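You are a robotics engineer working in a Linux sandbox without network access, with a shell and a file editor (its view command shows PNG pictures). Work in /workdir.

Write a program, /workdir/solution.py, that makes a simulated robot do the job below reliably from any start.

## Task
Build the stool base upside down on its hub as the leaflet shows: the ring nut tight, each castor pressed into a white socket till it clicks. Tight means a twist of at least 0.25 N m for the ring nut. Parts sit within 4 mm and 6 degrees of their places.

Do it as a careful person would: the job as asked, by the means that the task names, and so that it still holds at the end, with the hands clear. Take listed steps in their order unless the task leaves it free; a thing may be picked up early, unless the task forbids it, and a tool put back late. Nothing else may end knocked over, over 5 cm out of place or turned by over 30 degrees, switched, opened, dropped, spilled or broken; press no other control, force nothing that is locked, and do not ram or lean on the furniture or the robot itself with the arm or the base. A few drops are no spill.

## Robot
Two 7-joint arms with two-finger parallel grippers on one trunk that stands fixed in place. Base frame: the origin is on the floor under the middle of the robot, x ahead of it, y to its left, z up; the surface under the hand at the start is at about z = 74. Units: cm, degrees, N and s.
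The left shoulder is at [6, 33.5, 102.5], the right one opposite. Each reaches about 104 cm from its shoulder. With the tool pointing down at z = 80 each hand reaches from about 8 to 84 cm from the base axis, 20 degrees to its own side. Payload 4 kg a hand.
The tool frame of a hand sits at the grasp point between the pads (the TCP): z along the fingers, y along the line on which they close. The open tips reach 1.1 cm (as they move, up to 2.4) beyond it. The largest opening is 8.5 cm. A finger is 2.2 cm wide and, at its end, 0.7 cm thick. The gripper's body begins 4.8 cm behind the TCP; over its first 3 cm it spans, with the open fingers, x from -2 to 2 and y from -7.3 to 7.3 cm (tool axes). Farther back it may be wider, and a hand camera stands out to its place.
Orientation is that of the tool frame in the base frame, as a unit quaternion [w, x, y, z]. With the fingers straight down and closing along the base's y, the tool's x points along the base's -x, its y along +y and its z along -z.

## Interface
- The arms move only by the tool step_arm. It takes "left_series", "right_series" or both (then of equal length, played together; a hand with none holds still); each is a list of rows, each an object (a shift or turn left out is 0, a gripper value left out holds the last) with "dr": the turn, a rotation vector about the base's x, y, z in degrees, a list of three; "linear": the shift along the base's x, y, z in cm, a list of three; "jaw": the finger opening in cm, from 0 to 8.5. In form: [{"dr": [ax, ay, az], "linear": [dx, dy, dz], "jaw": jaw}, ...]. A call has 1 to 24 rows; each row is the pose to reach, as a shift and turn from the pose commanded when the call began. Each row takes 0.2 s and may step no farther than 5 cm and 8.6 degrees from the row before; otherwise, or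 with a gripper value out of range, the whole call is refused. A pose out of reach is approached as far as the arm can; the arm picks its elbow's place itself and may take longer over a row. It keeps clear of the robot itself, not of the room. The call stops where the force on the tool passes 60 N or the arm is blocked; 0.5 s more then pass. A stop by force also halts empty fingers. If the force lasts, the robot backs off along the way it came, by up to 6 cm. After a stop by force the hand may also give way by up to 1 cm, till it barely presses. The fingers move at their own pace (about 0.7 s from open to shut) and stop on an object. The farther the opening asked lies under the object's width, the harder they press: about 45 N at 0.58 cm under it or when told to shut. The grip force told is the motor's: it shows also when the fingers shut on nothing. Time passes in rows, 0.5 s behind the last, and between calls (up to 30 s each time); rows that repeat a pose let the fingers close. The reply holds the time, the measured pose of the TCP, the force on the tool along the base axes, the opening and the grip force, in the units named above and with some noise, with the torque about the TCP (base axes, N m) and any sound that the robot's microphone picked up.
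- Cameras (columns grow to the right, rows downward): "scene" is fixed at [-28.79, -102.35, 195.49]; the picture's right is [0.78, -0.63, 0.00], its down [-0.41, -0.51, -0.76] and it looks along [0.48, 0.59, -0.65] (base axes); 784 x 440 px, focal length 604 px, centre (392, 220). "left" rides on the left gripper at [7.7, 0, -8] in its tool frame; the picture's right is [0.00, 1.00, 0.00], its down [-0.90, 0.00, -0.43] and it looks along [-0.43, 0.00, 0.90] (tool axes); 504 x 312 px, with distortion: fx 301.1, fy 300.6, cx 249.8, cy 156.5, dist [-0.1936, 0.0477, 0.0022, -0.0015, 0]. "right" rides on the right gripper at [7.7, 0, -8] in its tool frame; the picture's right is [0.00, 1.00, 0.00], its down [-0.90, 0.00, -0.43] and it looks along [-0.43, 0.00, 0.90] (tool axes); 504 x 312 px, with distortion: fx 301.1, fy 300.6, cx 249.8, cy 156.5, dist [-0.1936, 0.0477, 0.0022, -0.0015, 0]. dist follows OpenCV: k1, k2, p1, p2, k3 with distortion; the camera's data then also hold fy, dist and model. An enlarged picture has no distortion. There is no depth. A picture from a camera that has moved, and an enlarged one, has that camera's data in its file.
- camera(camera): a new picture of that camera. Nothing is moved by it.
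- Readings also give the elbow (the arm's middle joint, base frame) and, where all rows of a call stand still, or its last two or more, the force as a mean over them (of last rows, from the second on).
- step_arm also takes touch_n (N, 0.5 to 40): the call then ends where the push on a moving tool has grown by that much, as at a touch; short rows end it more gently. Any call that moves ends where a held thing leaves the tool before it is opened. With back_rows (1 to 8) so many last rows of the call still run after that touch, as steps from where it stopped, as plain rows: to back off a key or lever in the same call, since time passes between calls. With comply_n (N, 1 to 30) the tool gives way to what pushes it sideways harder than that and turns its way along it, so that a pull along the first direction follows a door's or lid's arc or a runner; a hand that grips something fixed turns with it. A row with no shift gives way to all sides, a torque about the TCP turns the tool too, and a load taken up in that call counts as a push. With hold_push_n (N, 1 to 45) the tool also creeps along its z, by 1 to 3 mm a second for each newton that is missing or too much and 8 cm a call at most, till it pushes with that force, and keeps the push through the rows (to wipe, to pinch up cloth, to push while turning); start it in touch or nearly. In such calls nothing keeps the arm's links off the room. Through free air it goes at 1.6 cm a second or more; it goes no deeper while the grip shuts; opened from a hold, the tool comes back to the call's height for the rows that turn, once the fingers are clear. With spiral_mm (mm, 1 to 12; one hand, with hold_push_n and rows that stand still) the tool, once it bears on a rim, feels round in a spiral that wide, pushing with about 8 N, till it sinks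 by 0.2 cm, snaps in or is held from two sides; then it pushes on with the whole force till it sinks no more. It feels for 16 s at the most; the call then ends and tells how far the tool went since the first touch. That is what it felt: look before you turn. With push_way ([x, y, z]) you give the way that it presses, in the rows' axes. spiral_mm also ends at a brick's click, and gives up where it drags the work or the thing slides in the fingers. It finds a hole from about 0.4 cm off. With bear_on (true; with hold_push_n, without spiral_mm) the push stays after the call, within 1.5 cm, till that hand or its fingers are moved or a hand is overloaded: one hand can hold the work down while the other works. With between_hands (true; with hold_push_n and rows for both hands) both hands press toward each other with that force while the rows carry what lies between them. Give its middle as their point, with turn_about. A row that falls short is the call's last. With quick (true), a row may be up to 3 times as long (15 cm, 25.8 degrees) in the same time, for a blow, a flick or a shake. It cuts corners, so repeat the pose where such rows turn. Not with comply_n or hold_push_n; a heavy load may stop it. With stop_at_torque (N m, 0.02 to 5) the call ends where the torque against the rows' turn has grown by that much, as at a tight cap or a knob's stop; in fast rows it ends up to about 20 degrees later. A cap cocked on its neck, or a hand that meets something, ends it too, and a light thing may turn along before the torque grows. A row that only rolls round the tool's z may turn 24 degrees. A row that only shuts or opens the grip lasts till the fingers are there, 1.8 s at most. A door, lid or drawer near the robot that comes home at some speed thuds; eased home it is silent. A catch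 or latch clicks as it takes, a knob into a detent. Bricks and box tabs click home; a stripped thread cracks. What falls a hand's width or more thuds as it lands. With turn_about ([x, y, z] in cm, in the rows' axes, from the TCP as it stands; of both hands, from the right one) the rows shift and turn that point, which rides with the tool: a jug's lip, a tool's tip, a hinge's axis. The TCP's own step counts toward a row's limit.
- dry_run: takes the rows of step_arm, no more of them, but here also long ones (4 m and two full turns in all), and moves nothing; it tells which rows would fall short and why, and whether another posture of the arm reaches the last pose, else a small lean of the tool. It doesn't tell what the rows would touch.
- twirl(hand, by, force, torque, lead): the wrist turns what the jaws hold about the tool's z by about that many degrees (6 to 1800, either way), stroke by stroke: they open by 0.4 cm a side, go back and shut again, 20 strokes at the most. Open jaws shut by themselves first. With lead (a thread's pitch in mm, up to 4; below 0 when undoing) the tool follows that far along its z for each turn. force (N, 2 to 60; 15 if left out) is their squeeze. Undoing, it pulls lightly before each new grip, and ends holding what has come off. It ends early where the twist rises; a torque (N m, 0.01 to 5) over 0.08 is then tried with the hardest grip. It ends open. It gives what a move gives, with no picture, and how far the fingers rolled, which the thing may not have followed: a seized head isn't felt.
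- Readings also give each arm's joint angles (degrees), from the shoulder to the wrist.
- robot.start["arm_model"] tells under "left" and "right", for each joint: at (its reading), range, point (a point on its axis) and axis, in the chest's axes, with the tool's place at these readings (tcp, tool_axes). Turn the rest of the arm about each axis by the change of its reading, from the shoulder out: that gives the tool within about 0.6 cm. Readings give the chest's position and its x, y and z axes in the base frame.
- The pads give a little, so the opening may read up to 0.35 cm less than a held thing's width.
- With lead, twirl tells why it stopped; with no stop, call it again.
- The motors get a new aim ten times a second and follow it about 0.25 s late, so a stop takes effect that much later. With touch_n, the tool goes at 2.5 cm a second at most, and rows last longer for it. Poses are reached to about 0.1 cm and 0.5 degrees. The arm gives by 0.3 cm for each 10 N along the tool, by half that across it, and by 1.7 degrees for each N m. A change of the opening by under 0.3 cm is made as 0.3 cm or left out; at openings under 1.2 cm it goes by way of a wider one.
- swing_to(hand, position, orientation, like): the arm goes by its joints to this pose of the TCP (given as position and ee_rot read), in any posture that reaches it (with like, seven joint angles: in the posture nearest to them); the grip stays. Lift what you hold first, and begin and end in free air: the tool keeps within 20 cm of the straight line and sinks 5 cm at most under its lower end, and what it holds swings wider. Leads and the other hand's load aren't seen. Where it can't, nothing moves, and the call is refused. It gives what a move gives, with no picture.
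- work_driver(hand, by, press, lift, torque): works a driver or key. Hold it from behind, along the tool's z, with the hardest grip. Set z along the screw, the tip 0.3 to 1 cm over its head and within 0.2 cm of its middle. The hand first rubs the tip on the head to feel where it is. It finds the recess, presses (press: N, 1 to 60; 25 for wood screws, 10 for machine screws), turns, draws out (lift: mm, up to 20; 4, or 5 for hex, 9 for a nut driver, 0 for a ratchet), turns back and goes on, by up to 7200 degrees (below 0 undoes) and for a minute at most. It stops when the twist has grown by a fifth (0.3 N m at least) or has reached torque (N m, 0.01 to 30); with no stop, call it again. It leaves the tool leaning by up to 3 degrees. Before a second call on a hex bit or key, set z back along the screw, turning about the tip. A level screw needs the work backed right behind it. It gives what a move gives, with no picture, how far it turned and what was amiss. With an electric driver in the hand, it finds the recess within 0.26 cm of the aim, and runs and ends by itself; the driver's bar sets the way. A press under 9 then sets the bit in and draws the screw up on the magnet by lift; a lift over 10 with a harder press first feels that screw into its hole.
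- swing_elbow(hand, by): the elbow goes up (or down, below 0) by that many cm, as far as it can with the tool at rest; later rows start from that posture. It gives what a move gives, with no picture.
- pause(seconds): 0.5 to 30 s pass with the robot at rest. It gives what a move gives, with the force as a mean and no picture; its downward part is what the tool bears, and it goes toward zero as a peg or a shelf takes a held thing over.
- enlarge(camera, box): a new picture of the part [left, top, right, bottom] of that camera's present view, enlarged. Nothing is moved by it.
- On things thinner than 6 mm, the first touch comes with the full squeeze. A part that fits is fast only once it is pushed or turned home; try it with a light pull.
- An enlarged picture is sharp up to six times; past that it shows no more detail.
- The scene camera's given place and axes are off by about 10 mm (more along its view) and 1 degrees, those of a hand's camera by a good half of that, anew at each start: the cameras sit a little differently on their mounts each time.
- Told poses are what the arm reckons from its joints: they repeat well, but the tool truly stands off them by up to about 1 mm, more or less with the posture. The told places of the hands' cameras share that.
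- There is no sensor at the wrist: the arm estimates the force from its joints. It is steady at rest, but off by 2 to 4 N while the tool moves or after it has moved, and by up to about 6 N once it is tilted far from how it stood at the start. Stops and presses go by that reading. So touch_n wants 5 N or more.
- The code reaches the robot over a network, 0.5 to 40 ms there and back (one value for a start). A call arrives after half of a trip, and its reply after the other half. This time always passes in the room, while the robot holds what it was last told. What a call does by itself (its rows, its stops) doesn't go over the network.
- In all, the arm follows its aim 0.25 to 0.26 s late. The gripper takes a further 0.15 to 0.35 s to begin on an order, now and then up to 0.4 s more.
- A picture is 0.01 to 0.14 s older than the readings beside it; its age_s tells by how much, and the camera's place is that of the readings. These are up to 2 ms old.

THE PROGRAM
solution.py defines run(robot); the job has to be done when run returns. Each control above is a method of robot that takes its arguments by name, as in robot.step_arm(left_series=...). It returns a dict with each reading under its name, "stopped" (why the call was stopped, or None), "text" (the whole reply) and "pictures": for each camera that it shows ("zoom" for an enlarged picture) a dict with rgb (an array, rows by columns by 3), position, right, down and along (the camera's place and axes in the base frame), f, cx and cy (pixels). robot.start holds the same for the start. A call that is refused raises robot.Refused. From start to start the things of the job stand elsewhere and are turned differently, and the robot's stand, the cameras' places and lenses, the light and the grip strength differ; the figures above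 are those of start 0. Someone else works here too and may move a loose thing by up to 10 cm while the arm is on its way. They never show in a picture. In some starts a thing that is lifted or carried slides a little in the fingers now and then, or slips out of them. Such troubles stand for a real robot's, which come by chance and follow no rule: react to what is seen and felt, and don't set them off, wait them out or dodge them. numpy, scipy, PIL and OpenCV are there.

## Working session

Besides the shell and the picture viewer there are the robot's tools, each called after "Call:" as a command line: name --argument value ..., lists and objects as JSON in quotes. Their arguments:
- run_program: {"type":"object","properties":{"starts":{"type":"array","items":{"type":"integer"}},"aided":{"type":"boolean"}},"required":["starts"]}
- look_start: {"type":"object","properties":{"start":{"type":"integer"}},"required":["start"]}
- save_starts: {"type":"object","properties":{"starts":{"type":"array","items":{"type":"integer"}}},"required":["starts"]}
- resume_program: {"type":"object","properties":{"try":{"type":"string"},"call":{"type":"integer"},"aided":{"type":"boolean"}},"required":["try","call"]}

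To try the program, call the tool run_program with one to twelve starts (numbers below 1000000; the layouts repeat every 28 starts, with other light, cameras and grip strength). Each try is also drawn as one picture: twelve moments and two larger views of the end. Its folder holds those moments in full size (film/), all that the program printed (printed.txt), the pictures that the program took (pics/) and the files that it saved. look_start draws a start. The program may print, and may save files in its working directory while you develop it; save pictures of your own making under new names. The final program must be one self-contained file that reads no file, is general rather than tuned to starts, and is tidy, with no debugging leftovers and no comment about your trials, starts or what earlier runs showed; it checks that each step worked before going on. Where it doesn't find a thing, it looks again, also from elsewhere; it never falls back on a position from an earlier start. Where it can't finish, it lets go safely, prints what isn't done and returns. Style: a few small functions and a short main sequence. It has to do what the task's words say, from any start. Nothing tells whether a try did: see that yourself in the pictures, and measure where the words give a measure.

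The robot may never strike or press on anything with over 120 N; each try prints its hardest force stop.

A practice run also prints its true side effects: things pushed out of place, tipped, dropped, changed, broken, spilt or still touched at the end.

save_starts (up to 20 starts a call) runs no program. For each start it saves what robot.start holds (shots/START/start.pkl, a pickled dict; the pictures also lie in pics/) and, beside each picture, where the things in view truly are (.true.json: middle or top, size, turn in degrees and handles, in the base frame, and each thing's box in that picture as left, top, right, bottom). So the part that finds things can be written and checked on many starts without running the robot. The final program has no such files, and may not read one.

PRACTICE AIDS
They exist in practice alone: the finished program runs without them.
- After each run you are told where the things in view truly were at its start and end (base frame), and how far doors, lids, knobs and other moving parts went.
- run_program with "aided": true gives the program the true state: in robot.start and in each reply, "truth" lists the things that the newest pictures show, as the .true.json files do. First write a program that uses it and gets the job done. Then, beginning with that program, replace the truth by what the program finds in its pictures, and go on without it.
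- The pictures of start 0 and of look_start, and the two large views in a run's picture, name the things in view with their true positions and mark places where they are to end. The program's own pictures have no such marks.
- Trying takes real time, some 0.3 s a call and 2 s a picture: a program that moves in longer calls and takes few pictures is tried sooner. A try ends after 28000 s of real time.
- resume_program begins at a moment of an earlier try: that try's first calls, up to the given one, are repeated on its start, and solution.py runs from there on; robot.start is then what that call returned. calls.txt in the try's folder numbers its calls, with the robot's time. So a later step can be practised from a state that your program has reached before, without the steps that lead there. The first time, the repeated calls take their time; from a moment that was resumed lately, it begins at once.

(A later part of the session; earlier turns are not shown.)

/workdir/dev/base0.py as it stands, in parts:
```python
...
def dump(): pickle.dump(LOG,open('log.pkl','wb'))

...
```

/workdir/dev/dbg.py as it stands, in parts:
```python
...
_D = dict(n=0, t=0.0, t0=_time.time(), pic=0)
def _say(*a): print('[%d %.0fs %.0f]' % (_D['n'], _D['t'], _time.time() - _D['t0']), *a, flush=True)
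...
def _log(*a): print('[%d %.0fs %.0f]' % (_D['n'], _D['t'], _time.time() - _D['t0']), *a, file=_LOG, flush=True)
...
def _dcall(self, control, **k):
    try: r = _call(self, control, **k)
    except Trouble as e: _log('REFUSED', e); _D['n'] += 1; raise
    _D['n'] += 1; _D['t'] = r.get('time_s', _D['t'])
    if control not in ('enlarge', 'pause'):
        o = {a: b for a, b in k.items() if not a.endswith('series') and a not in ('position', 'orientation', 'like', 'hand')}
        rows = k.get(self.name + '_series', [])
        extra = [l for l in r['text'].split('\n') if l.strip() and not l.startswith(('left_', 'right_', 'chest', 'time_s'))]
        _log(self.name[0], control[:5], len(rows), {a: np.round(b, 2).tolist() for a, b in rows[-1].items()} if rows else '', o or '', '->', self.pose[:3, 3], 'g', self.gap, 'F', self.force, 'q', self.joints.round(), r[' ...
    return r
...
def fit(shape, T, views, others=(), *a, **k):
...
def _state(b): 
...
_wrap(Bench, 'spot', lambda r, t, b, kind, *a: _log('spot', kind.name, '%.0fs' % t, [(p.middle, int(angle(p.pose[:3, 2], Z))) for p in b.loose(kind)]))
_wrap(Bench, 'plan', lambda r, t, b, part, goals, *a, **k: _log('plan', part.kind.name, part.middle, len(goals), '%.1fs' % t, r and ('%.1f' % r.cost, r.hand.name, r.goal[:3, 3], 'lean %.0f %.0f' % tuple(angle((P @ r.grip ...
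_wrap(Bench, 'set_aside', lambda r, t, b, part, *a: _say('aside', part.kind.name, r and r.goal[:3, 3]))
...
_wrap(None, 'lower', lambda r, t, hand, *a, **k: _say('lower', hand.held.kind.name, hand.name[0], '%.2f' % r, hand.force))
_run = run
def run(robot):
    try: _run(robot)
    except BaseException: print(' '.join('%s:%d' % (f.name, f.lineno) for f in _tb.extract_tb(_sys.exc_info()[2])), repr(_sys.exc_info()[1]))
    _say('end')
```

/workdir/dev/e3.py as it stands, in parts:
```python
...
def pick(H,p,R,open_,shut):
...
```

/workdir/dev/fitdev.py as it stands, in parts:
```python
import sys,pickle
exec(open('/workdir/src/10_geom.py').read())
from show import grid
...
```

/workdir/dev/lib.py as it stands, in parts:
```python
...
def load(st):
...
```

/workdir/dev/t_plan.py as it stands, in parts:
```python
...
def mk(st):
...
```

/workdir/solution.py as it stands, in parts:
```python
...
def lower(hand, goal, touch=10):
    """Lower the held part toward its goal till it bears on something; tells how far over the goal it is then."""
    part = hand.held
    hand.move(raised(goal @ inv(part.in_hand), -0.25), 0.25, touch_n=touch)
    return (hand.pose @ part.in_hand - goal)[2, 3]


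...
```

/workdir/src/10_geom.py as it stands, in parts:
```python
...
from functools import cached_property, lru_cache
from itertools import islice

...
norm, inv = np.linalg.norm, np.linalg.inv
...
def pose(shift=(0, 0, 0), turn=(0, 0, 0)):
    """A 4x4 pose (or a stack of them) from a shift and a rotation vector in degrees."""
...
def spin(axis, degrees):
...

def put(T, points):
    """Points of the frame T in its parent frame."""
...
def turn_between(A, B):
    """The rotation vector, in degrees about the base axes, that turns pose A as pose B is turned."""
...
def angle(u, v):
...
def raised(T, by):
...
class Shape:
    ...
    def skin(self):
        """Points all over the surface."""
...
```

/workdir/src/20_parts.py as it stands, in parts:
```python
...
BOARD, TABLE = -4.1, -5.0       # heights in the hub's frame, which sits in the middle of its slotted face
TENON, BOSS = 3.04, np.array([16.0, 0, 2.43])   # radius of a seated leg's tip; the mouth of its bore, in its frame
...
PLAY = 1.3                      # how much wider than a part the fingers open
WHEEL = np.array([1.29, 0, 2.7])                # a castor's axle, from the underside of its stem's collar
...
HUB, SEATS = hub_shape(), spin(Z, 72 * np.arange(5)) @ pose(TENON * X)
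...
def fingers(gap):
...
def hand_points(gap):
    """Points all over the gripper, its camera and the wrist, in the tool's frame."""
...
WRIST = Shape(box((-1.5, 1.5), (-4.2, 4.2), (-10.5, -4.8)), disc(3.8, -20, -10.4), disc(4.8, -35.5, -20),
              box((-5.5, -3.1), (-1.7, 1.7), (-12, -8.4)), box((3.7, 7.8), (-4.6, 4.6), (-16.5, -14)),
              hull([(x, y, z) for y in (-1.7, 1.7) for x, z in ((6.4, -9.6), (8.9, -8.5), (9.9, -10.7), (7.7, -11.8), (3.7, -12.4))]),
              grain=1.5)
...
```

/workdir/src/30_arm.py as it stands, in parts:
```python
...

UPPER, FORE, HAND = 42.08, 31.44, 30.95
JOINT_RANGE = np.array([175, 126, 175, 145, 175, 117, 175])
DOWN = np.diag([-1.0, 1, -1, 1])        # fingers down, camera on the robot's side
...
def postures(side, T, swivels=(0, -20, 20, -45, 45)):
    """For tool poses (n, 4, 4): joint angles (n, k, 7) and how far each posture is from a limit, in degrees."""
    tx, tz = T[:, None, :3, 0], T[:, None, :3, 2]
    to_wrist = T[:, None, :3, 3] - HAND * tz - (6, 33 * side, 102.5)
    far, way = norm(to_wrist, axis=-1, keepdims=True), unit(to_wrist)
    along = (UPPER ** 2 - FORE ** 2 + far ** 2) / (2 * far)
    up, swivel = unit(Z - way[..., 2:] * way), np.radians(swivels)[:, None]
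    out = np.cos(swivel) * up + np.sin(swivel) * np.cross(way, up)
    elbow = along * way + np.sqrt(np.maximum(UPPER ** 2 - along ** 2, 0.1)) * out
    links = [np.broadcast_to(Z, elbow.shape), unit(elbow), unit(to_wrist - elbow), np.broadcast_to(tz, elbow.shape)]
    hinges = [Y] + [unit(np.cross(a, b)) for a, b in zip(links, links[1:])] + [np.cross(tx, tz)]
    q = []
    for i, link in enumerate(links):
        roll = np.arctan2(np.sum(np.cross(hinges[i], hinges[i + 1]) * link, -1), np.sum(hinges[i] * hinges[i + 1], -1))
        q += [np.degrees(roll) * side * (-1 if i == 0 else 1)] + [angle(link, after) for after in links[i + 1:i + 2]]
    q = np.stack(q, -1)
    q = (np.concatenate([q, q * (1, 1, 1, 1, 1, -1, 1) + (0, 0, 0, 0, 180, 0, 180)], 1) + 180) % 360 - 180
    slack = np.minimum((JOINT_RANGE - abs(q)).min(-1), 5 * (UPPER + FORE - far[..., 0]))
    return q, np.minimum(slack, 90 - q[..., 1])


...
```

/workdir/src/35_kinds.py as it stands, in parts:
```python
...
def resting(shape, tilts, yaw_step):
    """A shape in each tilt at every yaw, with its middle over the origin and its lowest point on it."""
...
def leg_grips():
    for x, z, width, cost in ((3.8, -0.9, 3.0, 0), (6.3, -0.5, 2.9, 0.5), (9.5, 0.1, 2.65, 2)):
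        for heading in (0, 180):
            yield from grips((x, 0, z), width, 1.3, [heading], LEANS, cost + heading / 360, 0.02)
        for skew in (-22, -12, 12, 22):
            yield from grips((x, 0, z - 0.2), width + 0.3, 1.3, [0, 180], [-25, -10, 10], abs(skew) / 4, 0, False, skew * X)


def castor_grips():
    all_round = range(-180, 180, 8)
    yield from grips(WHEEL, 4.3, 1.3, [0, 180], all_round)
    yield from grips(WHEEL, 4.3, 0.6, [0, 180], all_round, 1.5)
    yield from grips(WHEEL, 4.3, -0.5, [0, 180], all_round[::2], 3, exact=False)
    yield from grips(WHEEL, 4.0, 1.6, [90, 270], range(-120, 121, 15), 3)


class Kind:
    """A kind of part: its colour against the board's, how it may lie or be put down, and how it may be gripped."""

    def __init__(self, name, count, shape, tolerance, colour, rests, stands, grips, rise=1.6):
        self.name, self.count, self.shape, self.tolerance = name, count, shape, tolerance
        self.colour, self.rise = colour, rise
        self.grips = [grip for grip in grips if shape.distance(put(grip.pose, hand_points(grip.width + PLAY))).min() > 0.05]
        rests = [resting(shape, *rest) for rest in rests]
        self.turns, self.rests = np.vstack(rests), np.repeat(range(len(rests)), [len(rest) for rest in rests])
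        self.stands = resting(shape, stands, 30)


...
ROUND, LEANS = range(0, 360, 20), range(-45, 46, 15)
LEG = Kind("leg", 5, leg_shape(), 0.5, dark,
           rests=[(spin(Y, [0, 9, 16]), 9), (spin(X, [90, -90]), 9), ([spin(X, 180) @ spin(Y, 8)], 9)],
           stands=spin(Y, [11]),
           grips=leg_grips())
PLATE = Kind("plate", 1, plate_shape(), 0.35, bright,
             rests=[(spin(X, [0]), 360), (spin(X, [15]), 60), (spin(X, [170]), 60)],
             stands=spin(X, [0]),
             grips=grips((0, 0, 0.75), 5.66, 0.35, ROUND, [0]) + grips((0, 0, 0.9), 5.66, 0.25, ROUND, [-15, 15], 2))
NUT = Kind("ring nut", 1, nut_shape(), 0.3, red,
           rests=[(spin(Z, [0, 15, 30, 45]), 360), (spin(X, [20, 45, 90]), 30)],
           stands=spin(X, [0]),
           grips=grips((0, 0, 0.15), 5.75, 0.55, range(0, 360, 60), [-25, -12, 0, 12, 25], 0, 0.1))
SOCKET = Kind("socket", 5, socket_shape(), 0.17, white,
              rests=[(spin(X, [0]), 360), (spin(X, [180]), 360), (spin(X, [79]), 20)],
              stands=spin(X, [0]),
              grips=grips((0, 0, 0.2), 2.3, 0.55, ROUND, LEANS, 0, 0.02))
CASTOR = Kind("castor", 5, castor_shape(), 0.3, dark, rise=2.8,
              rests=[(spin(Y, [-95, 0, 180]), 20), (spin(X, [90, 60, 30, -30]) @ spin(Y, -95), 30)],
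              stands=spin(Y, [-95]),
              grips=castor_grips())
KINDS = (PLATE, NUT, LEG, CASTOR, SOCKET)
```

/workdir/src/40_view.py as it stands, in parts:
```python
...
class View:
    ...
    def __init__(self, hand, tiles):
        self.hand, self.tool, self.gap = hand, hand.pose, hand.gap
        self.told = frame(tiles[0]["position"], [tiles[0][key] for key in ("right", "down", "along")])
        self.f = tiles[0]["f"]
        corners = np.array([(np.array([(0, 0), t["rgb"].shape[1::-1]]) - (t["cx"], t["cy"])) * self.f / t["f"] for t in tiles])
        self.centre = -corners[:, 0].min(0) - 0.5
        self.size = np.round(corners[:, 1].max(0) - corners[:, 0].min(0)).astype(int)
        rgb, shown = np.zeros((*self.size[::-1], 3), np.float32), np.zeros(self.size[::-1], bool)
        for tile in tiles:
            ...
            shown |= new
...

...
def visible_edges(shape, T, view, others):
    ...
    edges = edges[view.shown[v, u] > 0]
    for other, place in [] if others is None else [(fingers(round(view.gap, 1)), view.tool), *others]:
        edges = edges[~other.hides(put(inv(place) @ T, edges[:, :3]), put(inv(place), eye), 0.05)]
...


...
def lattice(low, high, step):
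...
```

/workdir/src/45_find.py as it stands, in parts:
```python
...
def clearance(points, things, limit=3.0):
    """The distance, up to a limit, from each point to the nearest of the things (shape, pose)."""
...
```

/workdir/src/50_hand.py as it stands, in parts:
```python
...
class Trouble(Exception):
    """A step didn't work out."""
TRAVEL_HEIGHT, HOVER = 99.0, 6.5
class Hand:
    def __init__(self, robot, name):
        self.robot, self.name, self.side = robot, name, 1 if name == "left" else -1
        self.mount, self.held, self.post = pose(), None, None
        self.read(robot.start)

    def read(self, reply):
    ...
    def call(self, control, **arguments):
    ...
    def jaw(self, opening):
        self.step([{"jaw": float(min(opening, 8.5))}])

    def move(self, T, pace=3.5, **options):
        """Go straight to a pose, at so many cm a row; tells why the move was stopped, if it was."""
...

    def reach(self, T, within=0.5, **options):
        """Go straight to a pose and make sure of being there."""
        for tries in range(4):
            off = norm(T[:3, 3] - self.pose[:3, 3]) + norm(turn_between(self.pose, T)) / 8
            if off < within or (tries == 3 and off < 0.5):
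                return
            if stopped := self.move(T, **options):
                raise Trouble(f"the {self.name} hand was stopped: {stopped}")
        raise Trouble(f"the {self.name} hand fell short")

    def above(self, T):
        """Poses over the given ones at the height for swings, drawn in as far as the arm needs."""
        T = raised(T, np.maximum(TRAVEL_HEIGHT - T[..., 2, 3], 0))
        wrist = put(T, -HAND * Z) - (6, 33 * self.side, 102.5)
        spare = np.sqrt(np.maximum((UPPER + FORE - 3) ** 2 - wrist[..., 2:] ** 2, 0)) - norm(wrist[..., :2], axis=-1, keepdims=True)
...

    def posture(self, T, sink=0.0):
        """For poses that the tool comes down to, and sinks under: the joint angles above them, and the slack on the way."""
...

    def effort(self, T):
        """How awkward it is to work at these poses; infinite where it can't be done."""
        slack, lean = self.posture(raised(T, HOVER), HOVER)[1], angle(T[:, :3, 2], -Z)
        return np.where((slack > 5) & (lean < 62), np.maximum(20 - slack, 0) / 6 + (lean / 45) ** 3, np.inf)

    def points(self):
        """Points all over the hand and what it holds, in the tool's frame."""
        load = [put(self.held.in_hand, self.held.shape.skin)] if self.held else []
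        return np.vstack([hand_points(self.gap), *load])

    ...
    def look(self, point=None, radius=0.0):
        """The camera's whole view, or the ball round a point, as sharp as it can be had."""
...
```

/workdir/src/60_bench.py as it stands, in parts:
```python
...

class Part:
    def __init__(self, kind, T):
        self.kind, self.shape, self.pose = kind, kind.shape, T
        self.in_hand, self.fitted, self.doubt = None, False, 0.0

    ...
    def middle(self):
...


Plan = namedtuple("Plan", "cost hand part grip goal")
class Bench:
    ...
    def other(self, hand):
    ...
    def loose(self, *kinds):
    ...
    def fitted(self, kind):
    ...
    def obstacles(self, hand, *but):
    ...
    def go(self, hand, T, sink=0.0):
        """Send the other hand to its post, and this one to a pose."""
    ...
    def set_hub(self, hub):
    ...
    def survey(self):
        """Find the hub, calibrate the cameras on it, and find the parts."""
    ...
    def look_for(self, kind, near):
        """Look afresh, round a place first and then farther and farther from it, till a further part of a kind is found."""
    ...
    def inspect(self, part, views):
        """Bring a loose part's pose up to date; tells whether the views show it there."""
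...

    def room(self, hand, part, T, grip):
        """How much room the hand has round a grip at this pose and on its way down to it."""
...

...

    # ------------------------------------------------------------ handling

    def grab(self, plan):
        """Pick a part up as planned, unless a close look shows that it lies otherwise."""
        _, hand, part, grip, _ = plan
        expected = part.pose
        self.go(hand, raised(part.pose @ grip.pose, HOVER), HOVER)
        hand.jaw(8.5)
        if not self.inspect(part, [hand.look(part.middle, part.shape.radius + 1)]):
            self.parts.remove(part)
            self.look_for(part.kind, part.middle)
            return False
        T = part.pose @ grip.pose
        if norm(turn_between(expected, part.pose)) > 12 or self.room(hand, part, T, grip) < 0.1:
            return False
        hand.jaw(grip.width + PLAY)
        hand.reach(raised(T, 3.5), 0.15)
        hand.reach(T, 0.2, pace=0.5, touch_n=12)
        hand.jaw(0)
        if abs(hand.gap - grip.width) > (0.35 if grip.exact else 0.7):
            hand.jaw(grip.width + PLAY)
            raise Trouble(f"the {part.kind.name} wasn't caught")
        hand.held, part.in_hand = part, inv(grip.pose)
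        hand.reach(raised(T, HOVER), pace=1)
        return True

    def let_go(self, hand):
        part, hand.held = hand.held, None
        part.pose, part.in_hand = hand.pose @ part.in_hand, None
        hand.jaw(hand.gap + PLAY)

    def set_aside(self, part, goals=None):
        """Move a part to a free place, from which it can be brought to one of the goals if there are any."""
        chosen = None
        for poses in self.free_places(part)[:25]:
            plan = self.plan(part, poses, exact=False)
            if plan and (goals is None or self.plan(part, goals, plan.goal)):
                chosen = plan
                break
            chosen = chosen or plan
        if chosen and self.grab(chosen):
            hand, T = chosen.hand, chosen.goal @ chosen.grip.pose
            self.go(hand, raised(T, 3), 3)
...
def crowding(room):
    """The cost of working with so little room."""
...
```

View /workdir/runs/013_start2/film.png

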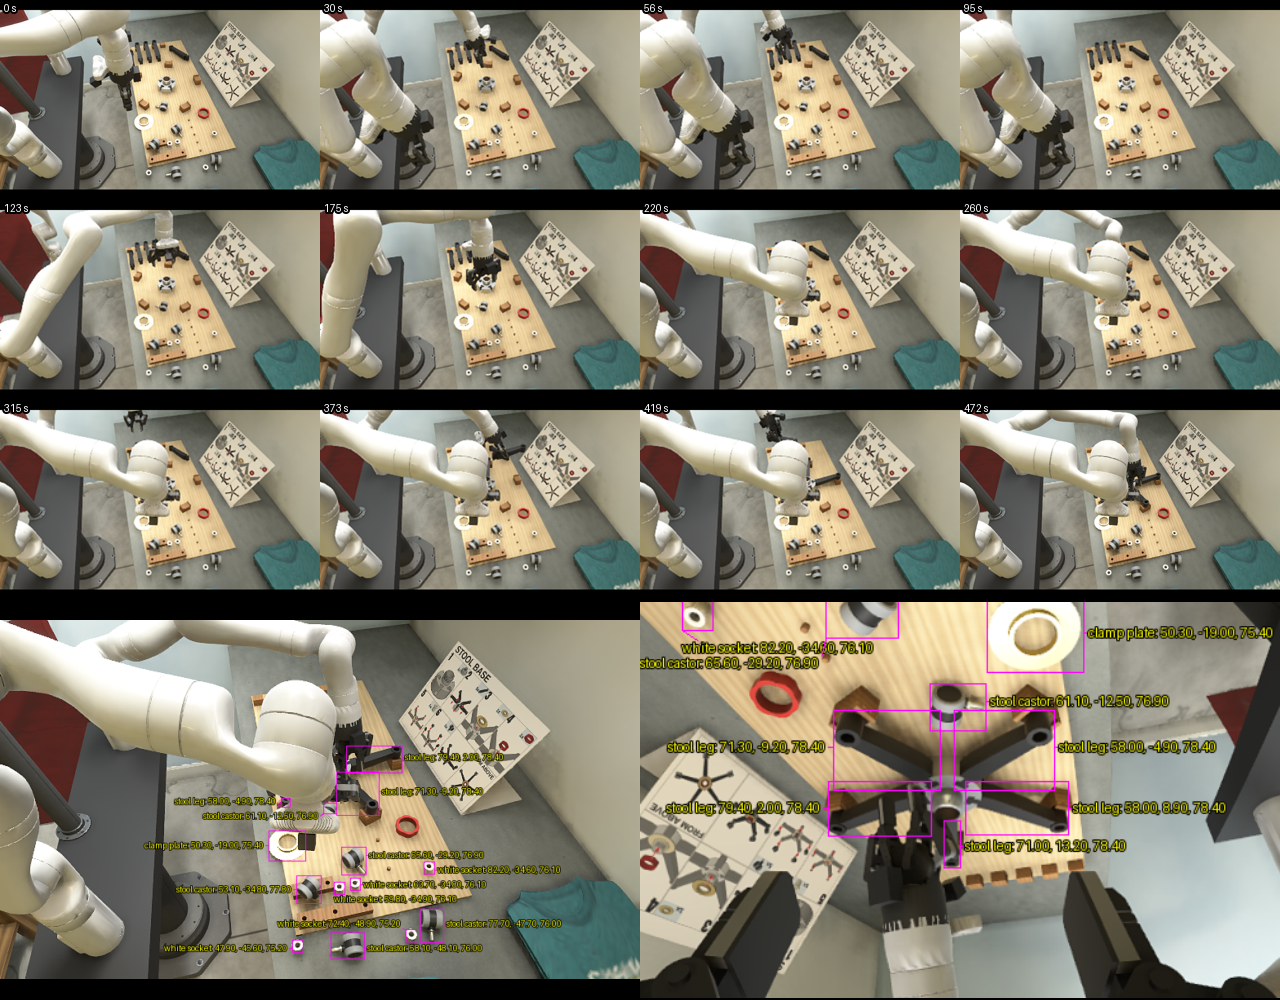

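```bash
cd /workdir
python3 - <<'E'
p='src/40_view.py';s=open(p).read()
s=s.replace("        self.hand, self.tool, self.gap = hand, hand.pose, hand.gap\n","        self.hand, self.tool, self.gap = hand, hand.pose, hand.gap\n        self.screens = [(fingers(round(self.gap, 1)), self.tool)]\n")
s=s.replace("[(fingers(round(view.gap, 1)), view.tool), *others]","[*view.screens, *others]")
open(p,'w').write(s)

p='src/35_kinds.py';s=open(p).read()
s=s.replace("grips((x, 0, z - 0.2), width + 0.3, 1.3,","grips((x, 0, z), width + 0.3, 1.1,")
s=s.replace('''range(-120, 121, 15), 3)
''','''range(-120, 121, 15), 3)
    for side, roll in product((-1, 1), range(0, 180, 15)):
        yield from grips(WHEEL + 1.7 * side * Y, 4.0, 0.6, [90, 270], all_round[::3], 5, 0, False, roll * Y)


def socket_grips():
    yield from grips((0, 0, 0.2), 2.3, 0.55, ROUND, LEANS, 0, 0.02)
    yield from grips((0, 0, 0.2), 2.3, 0.3, ROUND, [-50, -35, 35, 50], 2.5)
    yield from grips((0, 0, -1.2), 1.6, 0.35, ROUND, [-135, -110, 110, 135], 4, exact=False)
''')
s=s.replace("grips=grips((0, 0, 0.2), 2.3, 0.55, ROUND, LEANS, 0, 0.02))","grips=socket_grips())")
s=s.replace("self.stands = resting(shape, stands, 30)","self.stands = np.vstack([resting(shape, [tilt], 30) for tilt, _ in stands])\n        self.stand_costs = np.repeat([cost for _, cost in stands], 12)")
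s=s.replace("stands=spin(Y, [11]),","stands=[(spin(Y, 11), 0)],")
s=s.replace('''(spin(X, [79]), 20)],
              stands=spin(X, [0]),''','''(spin(X, [79]), 20)],
              stands=[(pose(), 0), (spin(X, 79), 6)],''').replace("stands=spin(X, [0]),","stands=[(pose(), 0)],")
s=s.replace("stands=spin(Y, [-95]),","stands=[(spin(Y, -95), 0), (spin(Y, 62), 1), (spin(X, 90), 3), (spin(X, -90), 3), (spin(Y, -130), 5), (spin(Y, 100), 5)],")
open(p,'w').write(s)
p='src/10_geom.py';s=open(p).read()
s=s.replace("import islice","import islice, product")
open(p,'w').write(s)

p='src/50_hand.py';s=open(p).read()
a=s.index('    def effort');b=s.index('    def points')
s=s[:a]+'''    def effort(self, T):
        """How awkward it is to work at these poses; infinite where it can't be done."""
        lean, slack = angle(T[..., :3, 2], -Z), np.zeros(T.shape[:-2])
        near = (lean < 62) & (norm(put(T, -HAND * Z) - self.shoulder, axis=-1) < UPPER + FORE - 1)
        if near.any():
            slack[near] = self.posture(raised(T[near], HOVER), HOVER)[1]
        return np.where(slack > 5, np.maximum(20 - slack, 0) / 6 + (lean / 45) ** 3, np.inf)

'''+s[b:]
s=s.replace("put(T, -HAND * Z) - (6, 33 * self.side, 102.5)","put(T, -HAND * Z) - self.shoulder").replace("        self.mount, self.held, self.post = pose(), None, None\n","        self.shoulder = SHOULDER * (1, self.side, 1)\n        self.mount, self.held, self.post = pose(), None, None\n")
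a=s.index('    def reach');b=s.index('    def above')
s=s[:a]+'''    def reach(self, T, within=0.5, **options):
        """Go straight to a pose and make sure of being there."""
        for tries in range(4):
            off = norm(T[:3, 3] - self.pose[:3, 3]) + norm(turn_between(self.pose, T)) / 10
            if off < max(within, (0, 0.16, 0.25, 0.5)[tries]):
                return
            if stopped := self.move(T, **options):
                raise Trouble(f"the {self.name} hand was stopped: {stopped}")
        raise Trouble(f"the {self.name} hand fell short")

'''+s[b:]
s=s.replace('''        self.step([{"jaw": float(min(opening, 8.5))}])''','''        if abs(opening - self.gap) > 0.15:
            self.step([{"jaw": float(min(opening, 8.5))}])''')
open(p,'w').write(s)
p='src/30_arm.py';s=open(p).read()
s=s.replace("UPPER, FORE, HAND = 42.08, 31.44, 30.95\n","SHOULDER, UPPER, FORE, HAND = np.array([6, 33, 102.5]), 42.08, 31.44, 30.95\n").replace("(6, 33 * side, 102.5)","SHOULDER * (1, side, 1)")
open(p,'w').write(s)

p='src/60_bench.py';s=open(p).read()
a=s.index('    def room(');b=s.index('    # ------------------------------------------------------------ handling')
s=s[:a]+'''    def crowding(self, hand, part, T, grip):
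        """The cost of the lack of room round a grip on a part at this pose, and on the way down to it."""
        T = T @ grip.pose
        way = np.array([T, raised(T, HOVER), (raised(T, HOVER) + hand.above(T)) / 2, hand.above(T)])
        points = np.vstack([put(T, hand_points(grip.width)), *put(way, hand_points(grip.width + PLAY))])
        room = clearance(points, self.obstacles(hand, part), 1.5).min()
        return 0.6 / room - 0.4 if room > 0.08 else np.inf

    def picks(self, part, start, exact=True):
        """The ways (cost, hand, grip) to take hold of a part that lies at a pose."""
        grips = [grip for grip in part.kind.grips if grip.exact >= exact]
        poses, found = start @ np.array([grip.pose for grip in grips]), []
        for hand in self.hands:
            costs = hand.effort(poses) + 8 * poses[:, 2, 1] ** 2 + [grip.cost for grip in grips]
            tried = ((costs[i] + self.crowding(hand, part, start, grips[i]), hand, grips[i]) for i in np.argsort(costs)[:250] if costs[i] < 20)
            found += islice((pick for pick in tried if pick[0] < np.inf), 70)
        return found

    def plans(self, part, picks, goals, goal_costs=0):
        """Yields for each goal that a part can be brought to the easiest way to do so, the easiest goal first."""
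        queue, met = [], set()
        for hand in self.hands:
            if own := [k for k, pick in enumerate(picks) if pick[1] is hand]:
                costs = hand.effort(goals @ np.array([picks[k][2].pose for k in own])[:, None]) + goal_costs
                queue += [(picks[own[k]][0] + costs[k, g], own[k], g, False) for k, g in zip(*np.nonzero(costs < np.inf))]
        queue = sorted(queue)[:1500]
        while queue:
            cost, k, g, checked = heappop(queue)
            _, hand, grip = picks[k]
            if g not in met and not checked:
                heappush(queue, (cost + self.crowding(hand, part, goals[g], grip), k, g, True))
            elif g not in met and cost < np.inf:
                met.add(g)
                yield Plan(cost, hand, part, grip, goals[g])

    def plan(self, part, start, goals):
        return next(self.plans(part, self.picks(part, start), goals), None)

    def in_the_way(self, points, margin, *but):
        return [part for part in self.loose() if part not in but and clearance(points, [(part.shape, part.pose)]).min() < margin]

    def free_places(self, part):
        """Poses, with their costs, in which a part can be put down on the board clear of all else and of the stool."""
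        taken = self.things(part)[1:] + self.bounds + [(LEG.shape, seat) for seat in self.hub @ SEATS]
        spots, chosen = put(self.hub, lattice((-15, -39, BOARD), (12, 40, BOARD), 3)), []
        far = norm(spots - put(self.hub, (-14, 0, 0)), axis=1) + 6 * (9 - clearance(spots, taken, 9))
        for spot in spots[np.argsort(far)]:
            if len(chosen) < 5 and all(norm(spot - other) > 10 for other, _ in chosen):
                points = put(pose(spot) @ part.kind.stands, part.shape.skin[::3])
                inside = (abs(put(inv(self.hub), points)[..., :2] - (1.3, 0)) < (20, 44)).all((1, 2))
                if (free := inside & (clearance(points, taken).min(1) > 2)).any():
                    chosen.append((spot, free))
        return (np.vstack([pose(spot) @ part.kind.stands[free] for spot, free in chosen]),
                np.hstack([part.kind.stand_costs[free] for _, free in chosen]))

'''+s[b:]
a=s.index('    def grab(')
s=s[:a]+'''    def grab(self, plan):
        """Pick a part up as planned, unless a close look shows that it lies otherwise."""
        _, hand, part, grip, _ = plan
        expected = part.pose
        self.go(hand, raised(part.pose @ grip.pose, HOVER), HOVER)
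        hand.jaw(8.5)
        if not self.inspect(part, [hand.look(part.middle, part.shape.radius + 1)]):
            self.parts.remove(part)
            self.look_for(part.kind, part.middle)
            return False
        T = part.pose @ grip.pose
        if norm(turn_between(expected, part.pose)) > 12 or self.crowding(hand, part, part.pose, grip) == np.inf:
            return False
        hand.jaw(grip.width + PLAY)
        hand.reach(raised(T, 3.5), 0.15)
        hand.move(T, 0.5, touch_n=12)
        if norm((hand.pose - T)[:3, 3]) > 0.4:
            raise Trouble(f"the fingers met something over the {part.kind.name}")
        hand.jaw(0)
        if abs(hand.gap - grip.width) > (0.35 if grip.exact else 0.7):
            hand.jaw(grip.width + PLAY)
            raise Trouble(f"the {part.kind.name} wasn't caught")
        hand.held, part.in_hand = part, inv(grip.pose)
        hand.reach(raised(T, HOVER), pace=1)
        return True

    def let_go(self, hand):
        part, hand.held = hand.held, None
        part.pose, part.in_hand = hand.pose @ part.in_hand, None
        hand.jaw(hand.gap + PLAY)

    def put_down(self, hand, goal):
        T = goal @ inv(hand.held.in_hand)
        self.go(hand, raised(T, 3), 3)
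        hand.move(raised(T, -0.1), 0.3, touch_n=8)
        self.let_go(hand)
        hand.reach(raised(hand.pose, HOVER))

    def set_aside(self, part, goals=None):
        """Move a part to a free place, if it may be to one from which it is easily brought to one of the goals."""
        def total(plan):
            onward = goals is not None and self.plan(part, plan.goal, goals)
            return plan.cost + (onward.cost if onward else 30)
        plans = self.plans(part, self.picks(part, part.pose, False), *self.free_places(part))
        plan = min(islice(plans, 1 if goals is None else 24), key=total, default=None)
        if plan and self.grab(plan):
            self.put_down(plan.hand, plan.goal)
        return plan

    def fetch(self, kind, goals):
        """Take up a part of a kind in a grip that suits one of the goals, moving things as needed."""
        for _ in range(8):
            if not self.loose(kind):
                self.look_for(kind, self.hub[:3, 3])
            parts, plans = self.loose(kind), []
            covers = {part: self.in_the_way(put(raised(part.pose, np.arange(1, 5)), part.shape.skin), 0, part) for part in parts}
            for part in parts:
                free = [goal for goal in goals if not self.in_the_way(put(goal, kind.shape.skin), 1, part)]
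                if free and not covers[part] and (plan := self.plan(part, part.pose, np.array(free))):
                    plans.append(plan)
            if plans and self.grab(plan := min(plans, key=lambda plan: plan.cost)):
                return plan
            blockers = self.in_the_way(put(goals, kind.shape.skin), 1) + sum(covers.values(), [])
            neighbours = sorted(self.loose(), key=lambda other: norm(other.middle - parts[0].middle))[:4]
            if not plans and not any(self.set_aside(part, goals if part in parts else None) for part in blockers + parts + neighbours):
                break
        raise Trouble(f"no {kind.name} could be picked up")

    def line_up(self, hand, goal, target, height):
        """Bring the held part to a height over its goal, going by how both cameras show it beside the target."""
        part = hand.held
        things = [thing for thing in self.things() if thing[1] is not target.pose]
        self.go(hand, raised(goal @ inv(part.in_hand), height), height)
        for _ in range(4):
            T = hand.pose @ part.in_hand
            focus, radius = (T[:3, 3] + goal[:3, 3]) / 2, min(part.shape.radius, 4.5) + 2
            views = [hand.look(focus, radius), self.other(hand).look(focus, radius)]
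            views[1].screens += [*views[0].screens, (WRIST, hand.pose)]
            for view in views:
                seen, support = fit(target.shape, target.pose, [view], things + [(part.shape, T)], 0.4, (0.25, 0.25, 0.1, 0.1, 0.1, 0.1))
                view.told = pose(put(target.pose, target.shape.middle) - put(seen, target.shape.middle)) @ view.told
            T, support = fit(part.shape, T, views, self.things(), 0.4, (0.3, 0.2, 0.3, 1, 5, 1), hand.pose)
            part.in_hand = inv(hand.pose) @ T
            if part.kind is not LEG:
                goal = goal @ spin(Z, turn_between(pose(), inv(goal) @ T)[2])
            off = norm((T - goal)[:2, 3]) + norm(turn_between(T, goal)) / 10
            hand.reach(raised(goal @ inv(part.in_hand), height), 0.05)
            if off < 0.25:
                break
        return goal


'''
s=s.replace('''class Part:
    def __init__(self, kind, T):''','''Thing = namedtuple("Thing", "shape pose")


class Part:
    def __init__(self, kind, T):''').replace("self.in_hand, self.fitted, self.doubt = None, False, 0.0","self.in_hand, self.fitted = None, False")
open(p,'w').write(s)
p='src/10_geom.py';s=open(p).read()
s=s.replace("from itertools","from heapq import heappop, heappush\nfrom itertools")
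open(p,'w').write(s)

p='dev/dbg.py';s=open(p).read()
s=s.replace("b, part, goals, *a, **k: _log('plan'","b, part, start, goals: _sys._getframe(2).f_code.co_name == 'fetch' and _log('plan'")
s=s.replace("not l.startswith(('left_', 'right_', 'chest', 'time_s'))]","not l.startswith(('left_', 'right_', 'chest', 'time_s')) and 'joints allow' not in l]")
s=s.replace("'g', self.gap, 'F', self.force, 'q', self.joints.round(),","'g', self.gap, 'F', self.force,")
s=s.replace('''_run = run
''','''_fetch = Bench.fetch
def _dfetch(b, *a): _state(b); _log('FETCH', a[0].name); return _fetch(b, *a)
Bench.fetch = _dfetch
_BENCH = []
_binit = Bench.__init__
def _dbinit(b, robot):
    _BENCH.append(b)
    if robot.start.get('time_s', 0) > 0:
        folder, n = open('/workdir/dev/resume.txt').read().split()
        robot.start = {**_pk.load(open('/workdir/shots/%s/start.pkl' % folder.split('start')[1], 'rb')), **{k: v for k, v in robot.start.items() if k != 'pictures'}}
        _binit(b, robot); S = _pk.load(open('/workdir/runs/%s/state%04d.pkl' % (folder, int(n)), 'rb')); b.set_hub(S['hub']); _D['n'] = int(n)
        for d in S['parts']:
            p = Part(next(k for k in KINDS if k.name == d['kind']), d['pose']); vars(p).update({k: v for k, v in d.items() if k != 'kind'}); b.parts.append(p)
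        for h, m, post, held in zip(b.hands, S['mounts'], S['posts'], S['held']): h.mount, h.post, h.held = m, post, None if held is None else b.parts[held]
        b.survey = lambda: None
    else: _binit(b, robot)
Bench.__init__ = _dbinit
_run = run
''').replace("    _say('end')","    _say('end', [len(_BENCH[0].fitted(k)) for k in KINDS]); _state(_BENCH[0])")
open(p,'w').write(s)
import pickle,glob
f=sorted(glob.glob('runs/013_start2/state*.pkl'))[-1];S=pickle.load(open(f,'rb'))
import numpy as np
for d in S['parts']:
    d.pop('doubt')
    if d['kind']=='leg': d['fitted']=True;print(d['pose'][:3,3])
pickle.dump(S,open('runs/013_start2/state0309.pkl','wb'))
E
cat > src/70_job.py <<'E'
# ---------------------------------------------------------------- the job

YAWS = spin(Z, np.arange(0, 360, 15))


def lower(hand, goal, touch=10):
    """Lower the held part toward its goal till it bears on something; tells how far over the goal it is then."""
    part = hand.held
    hand.move(raised(goal @ inv(part.in_hand), -0.25), 0.25, touch_n=touch)
    return (hand.pose @ part.in_hand - goal)[2, 3]


def leave(bench, hand, goal):
    part = hand.held
    bench.let_go(hand)
    hand.reach(raised(hand.pose, HOVER))
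    part.pose, part.fitted = goal, True


def vacant(places, parts):
    return [place for place in places if all(norm((part.pose - place)[:3, 3]) > 2 for part in parts)]


def fit_leg(bench):
    _, hand, leg, _, seat = bench.fetch(LEG, np.array(vacant(bench.hub @ SEATS, bench.fitted(LEG))))
    bench.line_up(hand, seat, Thing(HUB, bench.hub), 4.3)
    left = lower(hand, seat)
    leave(bench, hand, seat)


def lay_plate(bench):
    _, hand, plate, _, goal = bench.fetch(PLATE, bench.hub @ YAWS)
    goal = bench.line_up(hand, goal, Thing(HUB, bench.hub), 4.0)
    left = lower(hand, goal)
    leave(bench, hand, goal)


def screw_nut(bench):
    _, hand, nut, _, goal = bench.fetch(NUT, raised(bench.hub, 3.6) @ YAWS)
    goal = bench.line_up(hand, goal, Thing(HUB, bench.hub), 1.3)
    left = lower(hand, raised(goal, -0.5), 6)
    bench.let_go(hand)
    hand.reach(raised(hand.pose, HOVER))
    bench.inspect(nut, [hand.look(nut.middle, 5), bench.other(hand).look(nut.middle, 5)])
    grips = pose(bench.hub[:2, 3].tolist() + [nut.pose[2, 3]], turn_between(pose(), nut.pose) * 0) @ spin(Z, np.degrees(np.arctan2(*nut.pose[1::-1, 0]))) @ np.array([g.pose for g in NUT.grips if g.cost == 0])
    effort, hand, T = min(((e, hand, T) for hand in bench.hands for e, T in zip(hand.effort(grips), grips)), key=lambda option: option[0])
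    bench.go(hand, raised(T, 4), 4)
    hand.jaw(7.2)
    hand.reach(T, 0.1, pace=0.5, touch_n=12)
    for _ in range(4):
        reply = hand.call("twirl", hand=hand.name, by=720, force=15, torque=0.5, lead=3)
        print(reply["text"].split("\n")[-3:], reply["stopped"])
        seen, _ = fit(NUT.shape, pose(nut.pose[:3, 3]), [bench.other(hand).look(nut.middle, 5)], bench.things(nut), 0.5, (0.05, 0.05, 1, 1, 1, 20))
        print(hand.pose[:3, 3], seen[:3, 3])
    raise Trouble("stop")


def fit_socket(bench):
    legs = [leg for leg in bench.fitted(LEG) if vacant([leg.pose @ pose(BOSS)], bench.fitted(SOCKET))]
    leg = min(legs, key=lambda leg: -leg.middle[0])
    _, hand, socket, _, goal = bench.fetch(SOCKET, leg.pose @ pose(BOSS + 1.2 * Z) @ YAWS)
    goal = bench.line_up(hand, raised(goal, -1.2), leg, 2.9)
    left = lower(hand, goal)
    leave(bench, hand, goal)
    fit(socket.shape, goal, [hand.look(socket.middle, 3.5), bench.other(hand).look(socket.middle, 3.5)], bench.things(socket), 0.6)


def fit_castor(bench):
    sockets = [socket for socket in bench.fitted(SOCKET) if vacant([socket.pose], bench.fitted(CASTOR))]
    socket = min(sockets, key=lambda socket: -socket.middle[0])
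    _, hand, castor, _, goal = bench.fetch(CASTOR, socket.pose @ pose(0.41 * Z) @ YAWS)
    goal = bench.line_up(hand, goal, socket, 2.7)
    left = lower(hand, goal)
    left = lower(hand, raised(goal, -1), 40)
    leave(bench, hand, goal)


def clear_seats(bench):
    while blockers := bench.in_the_way(put(bench.hub @ SEATS, LEG.shape.skin), 2, *bench.loose(LEG), *bench.fitted(LEG)):
        if not any(bench.set_aside(part) for part in blockers):
            return


def run(robot):
    bench = Bench(robot)
    bench.survey()
    for kind, step in ((LEG, fit_leg), (PLATE, lay_plate), (NUT, screw_nut), (SOCKET, fit_socket), (CASTOR, fit_castor)):
        while len(bench.fitted(kind)) < kind.count:
            if kind is LEG:
                clear_seats(bench)
            step(bench)
E
bash build.sh dev/dbg.py; echo 013_start2 309 > dev/resume.txt; cd dev; cat > t_k.py <<'E'
from t_plan import *
print([(k.name,len(k.grips)) for k in KINDS])
for st in map(int,sys.argv[1:]):
    b=mk(st);out='';t=time.time()
    for p in b.loose():
        q=next(b.plans(p,b.picks(p,p.pose,False),*b.free_places(p)),None)
        if q is None or q.cost>6: out+=' %s%s %s'%(p.kind.name,p.middle.round(),d(q,p))
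    print(st,out,'%.0fs'%(time.time()-t),flush=True)
E
python3 t_k.py 0 1 2 3 4 5 6 > /tmp/a.txt 2>&1 & cd /workdir/dev; python3 t_k.py 7 8 9 10 11 12 15; wait; cat /tmp/a.txt
```

```text
[64.98457933  3.92028663 78.999835  ]
[68.43893221 -0.80600041 79.0184401 ]
[68.3742581   5.05238863 78.999835  ]
[65.01380397  0.3466718  78.999835  ]
[70.49841942  2.17845131 78.999835  ]
ok 3.6s
[('plate', 54), ('ring nut', 30), ('leg', 112), ('castor', 781), ('socket', 270)]
7  castor[ 67. -37.  76.] r7.8(25,32) socket[ 66. -42.  75.] - 16s
8  castor[ 58. -36.  76.] r6.2(17,3) 15s
9  castor[ 51. -26.  78.] r8.3(21,18) 14s
10  14s
11  12s
12  leg[82.  4. 77.] r11.5(26,30) 13s
15  leg[85. 14. 77.] l9.1(18,22) castor[ 57. -47.  77.] r8.2(6,6) castor[ 79. -56.  76.] r7.7(40,37) castor[ 58. -56.  76.] r6.8(14,13) 14s
[('plate', 54), ('ring nut', 30), ('leg', 112), ('castor', 781), ('socket', 270)]
0  19s
1  leg[85. 26. 77.] l8.6(17,22) 13s
Traceback (most recent call last):
  File "/workdir/dev/t_k.py", line 6, in <module>
    q=next(b.plans(p,b.picks(p,p.pose,False),*b.free_places(p)),None)
                                              ~~~~~~~~~~~~~^^^
  File "/workdir/src/60_bench.py", line 183, in free_places
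    return (np.vstack([pose(spot) @ part.kind.stands[free] for spot, free in chosen]),
            ~~~~~~~~~^^^^^^^^^^^^^^^^^^^^^^^^^^^^^^^^^^^^^^^^^^^^^^^^^^^^^^^^^^^^^^^^
ValueError: need at least one array to concatenate
```

```bash
cd /workdir && ls && ls src dev runs && wc -l src/*.py
```

```text
build.sh
dev
dumpraw.py
mont.py
pics
raw
runs
shots
solution.py
src
start0
v
dev:
all.sh
base0.py
cal.pkl
dbg.py
e1.py
e2.py
e3.py
e4.py
e5.py
fit_fix.py
fit_hub.py
fit_leg.py
fit_parts.py
fit_small.py
fitdev.py
fitdev2.py
lib.py
look5.py
mounts1.pkl
near.pkl
ortho.py
resume.txt
show.py
t_all.py
t_c.py
t_cal.py
t_col.py
t_fing.py
t_fing2.py
t_hub.py
t_j.py
t_k.py
t_m.py
t_near.py
t_o.py
t_plan.py
t_s.py
t_why.py

runs:
002_start0
004_start1
005_start1
006_start1
007_start1
008_start15
009_start0
009_start15
010_start1
010_start10
010_start11
010_start12
010_start2
010_start3
010_start4
010_start5
010_start6
010_start7
010_start8
010_start9
011_start2
011_start3
012_start2
012_start3
013_start2

src:
10_geom.py
20_parts.py
30_arm.py
35_kinds.py
40_view.py
45_find.py
50_hand.py
60_bench.py
70_job.py
  203 src/10_geom.py
  119 src/20_parts.py
   43 src/30_arm.py
   96 src/35_kinds.py
  212 src/40_view.py
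  121 src/45_find.py
  131 src/50_hand.py
  279 src/60_bench.py
   91 src/70_job.py
 1295 total
```

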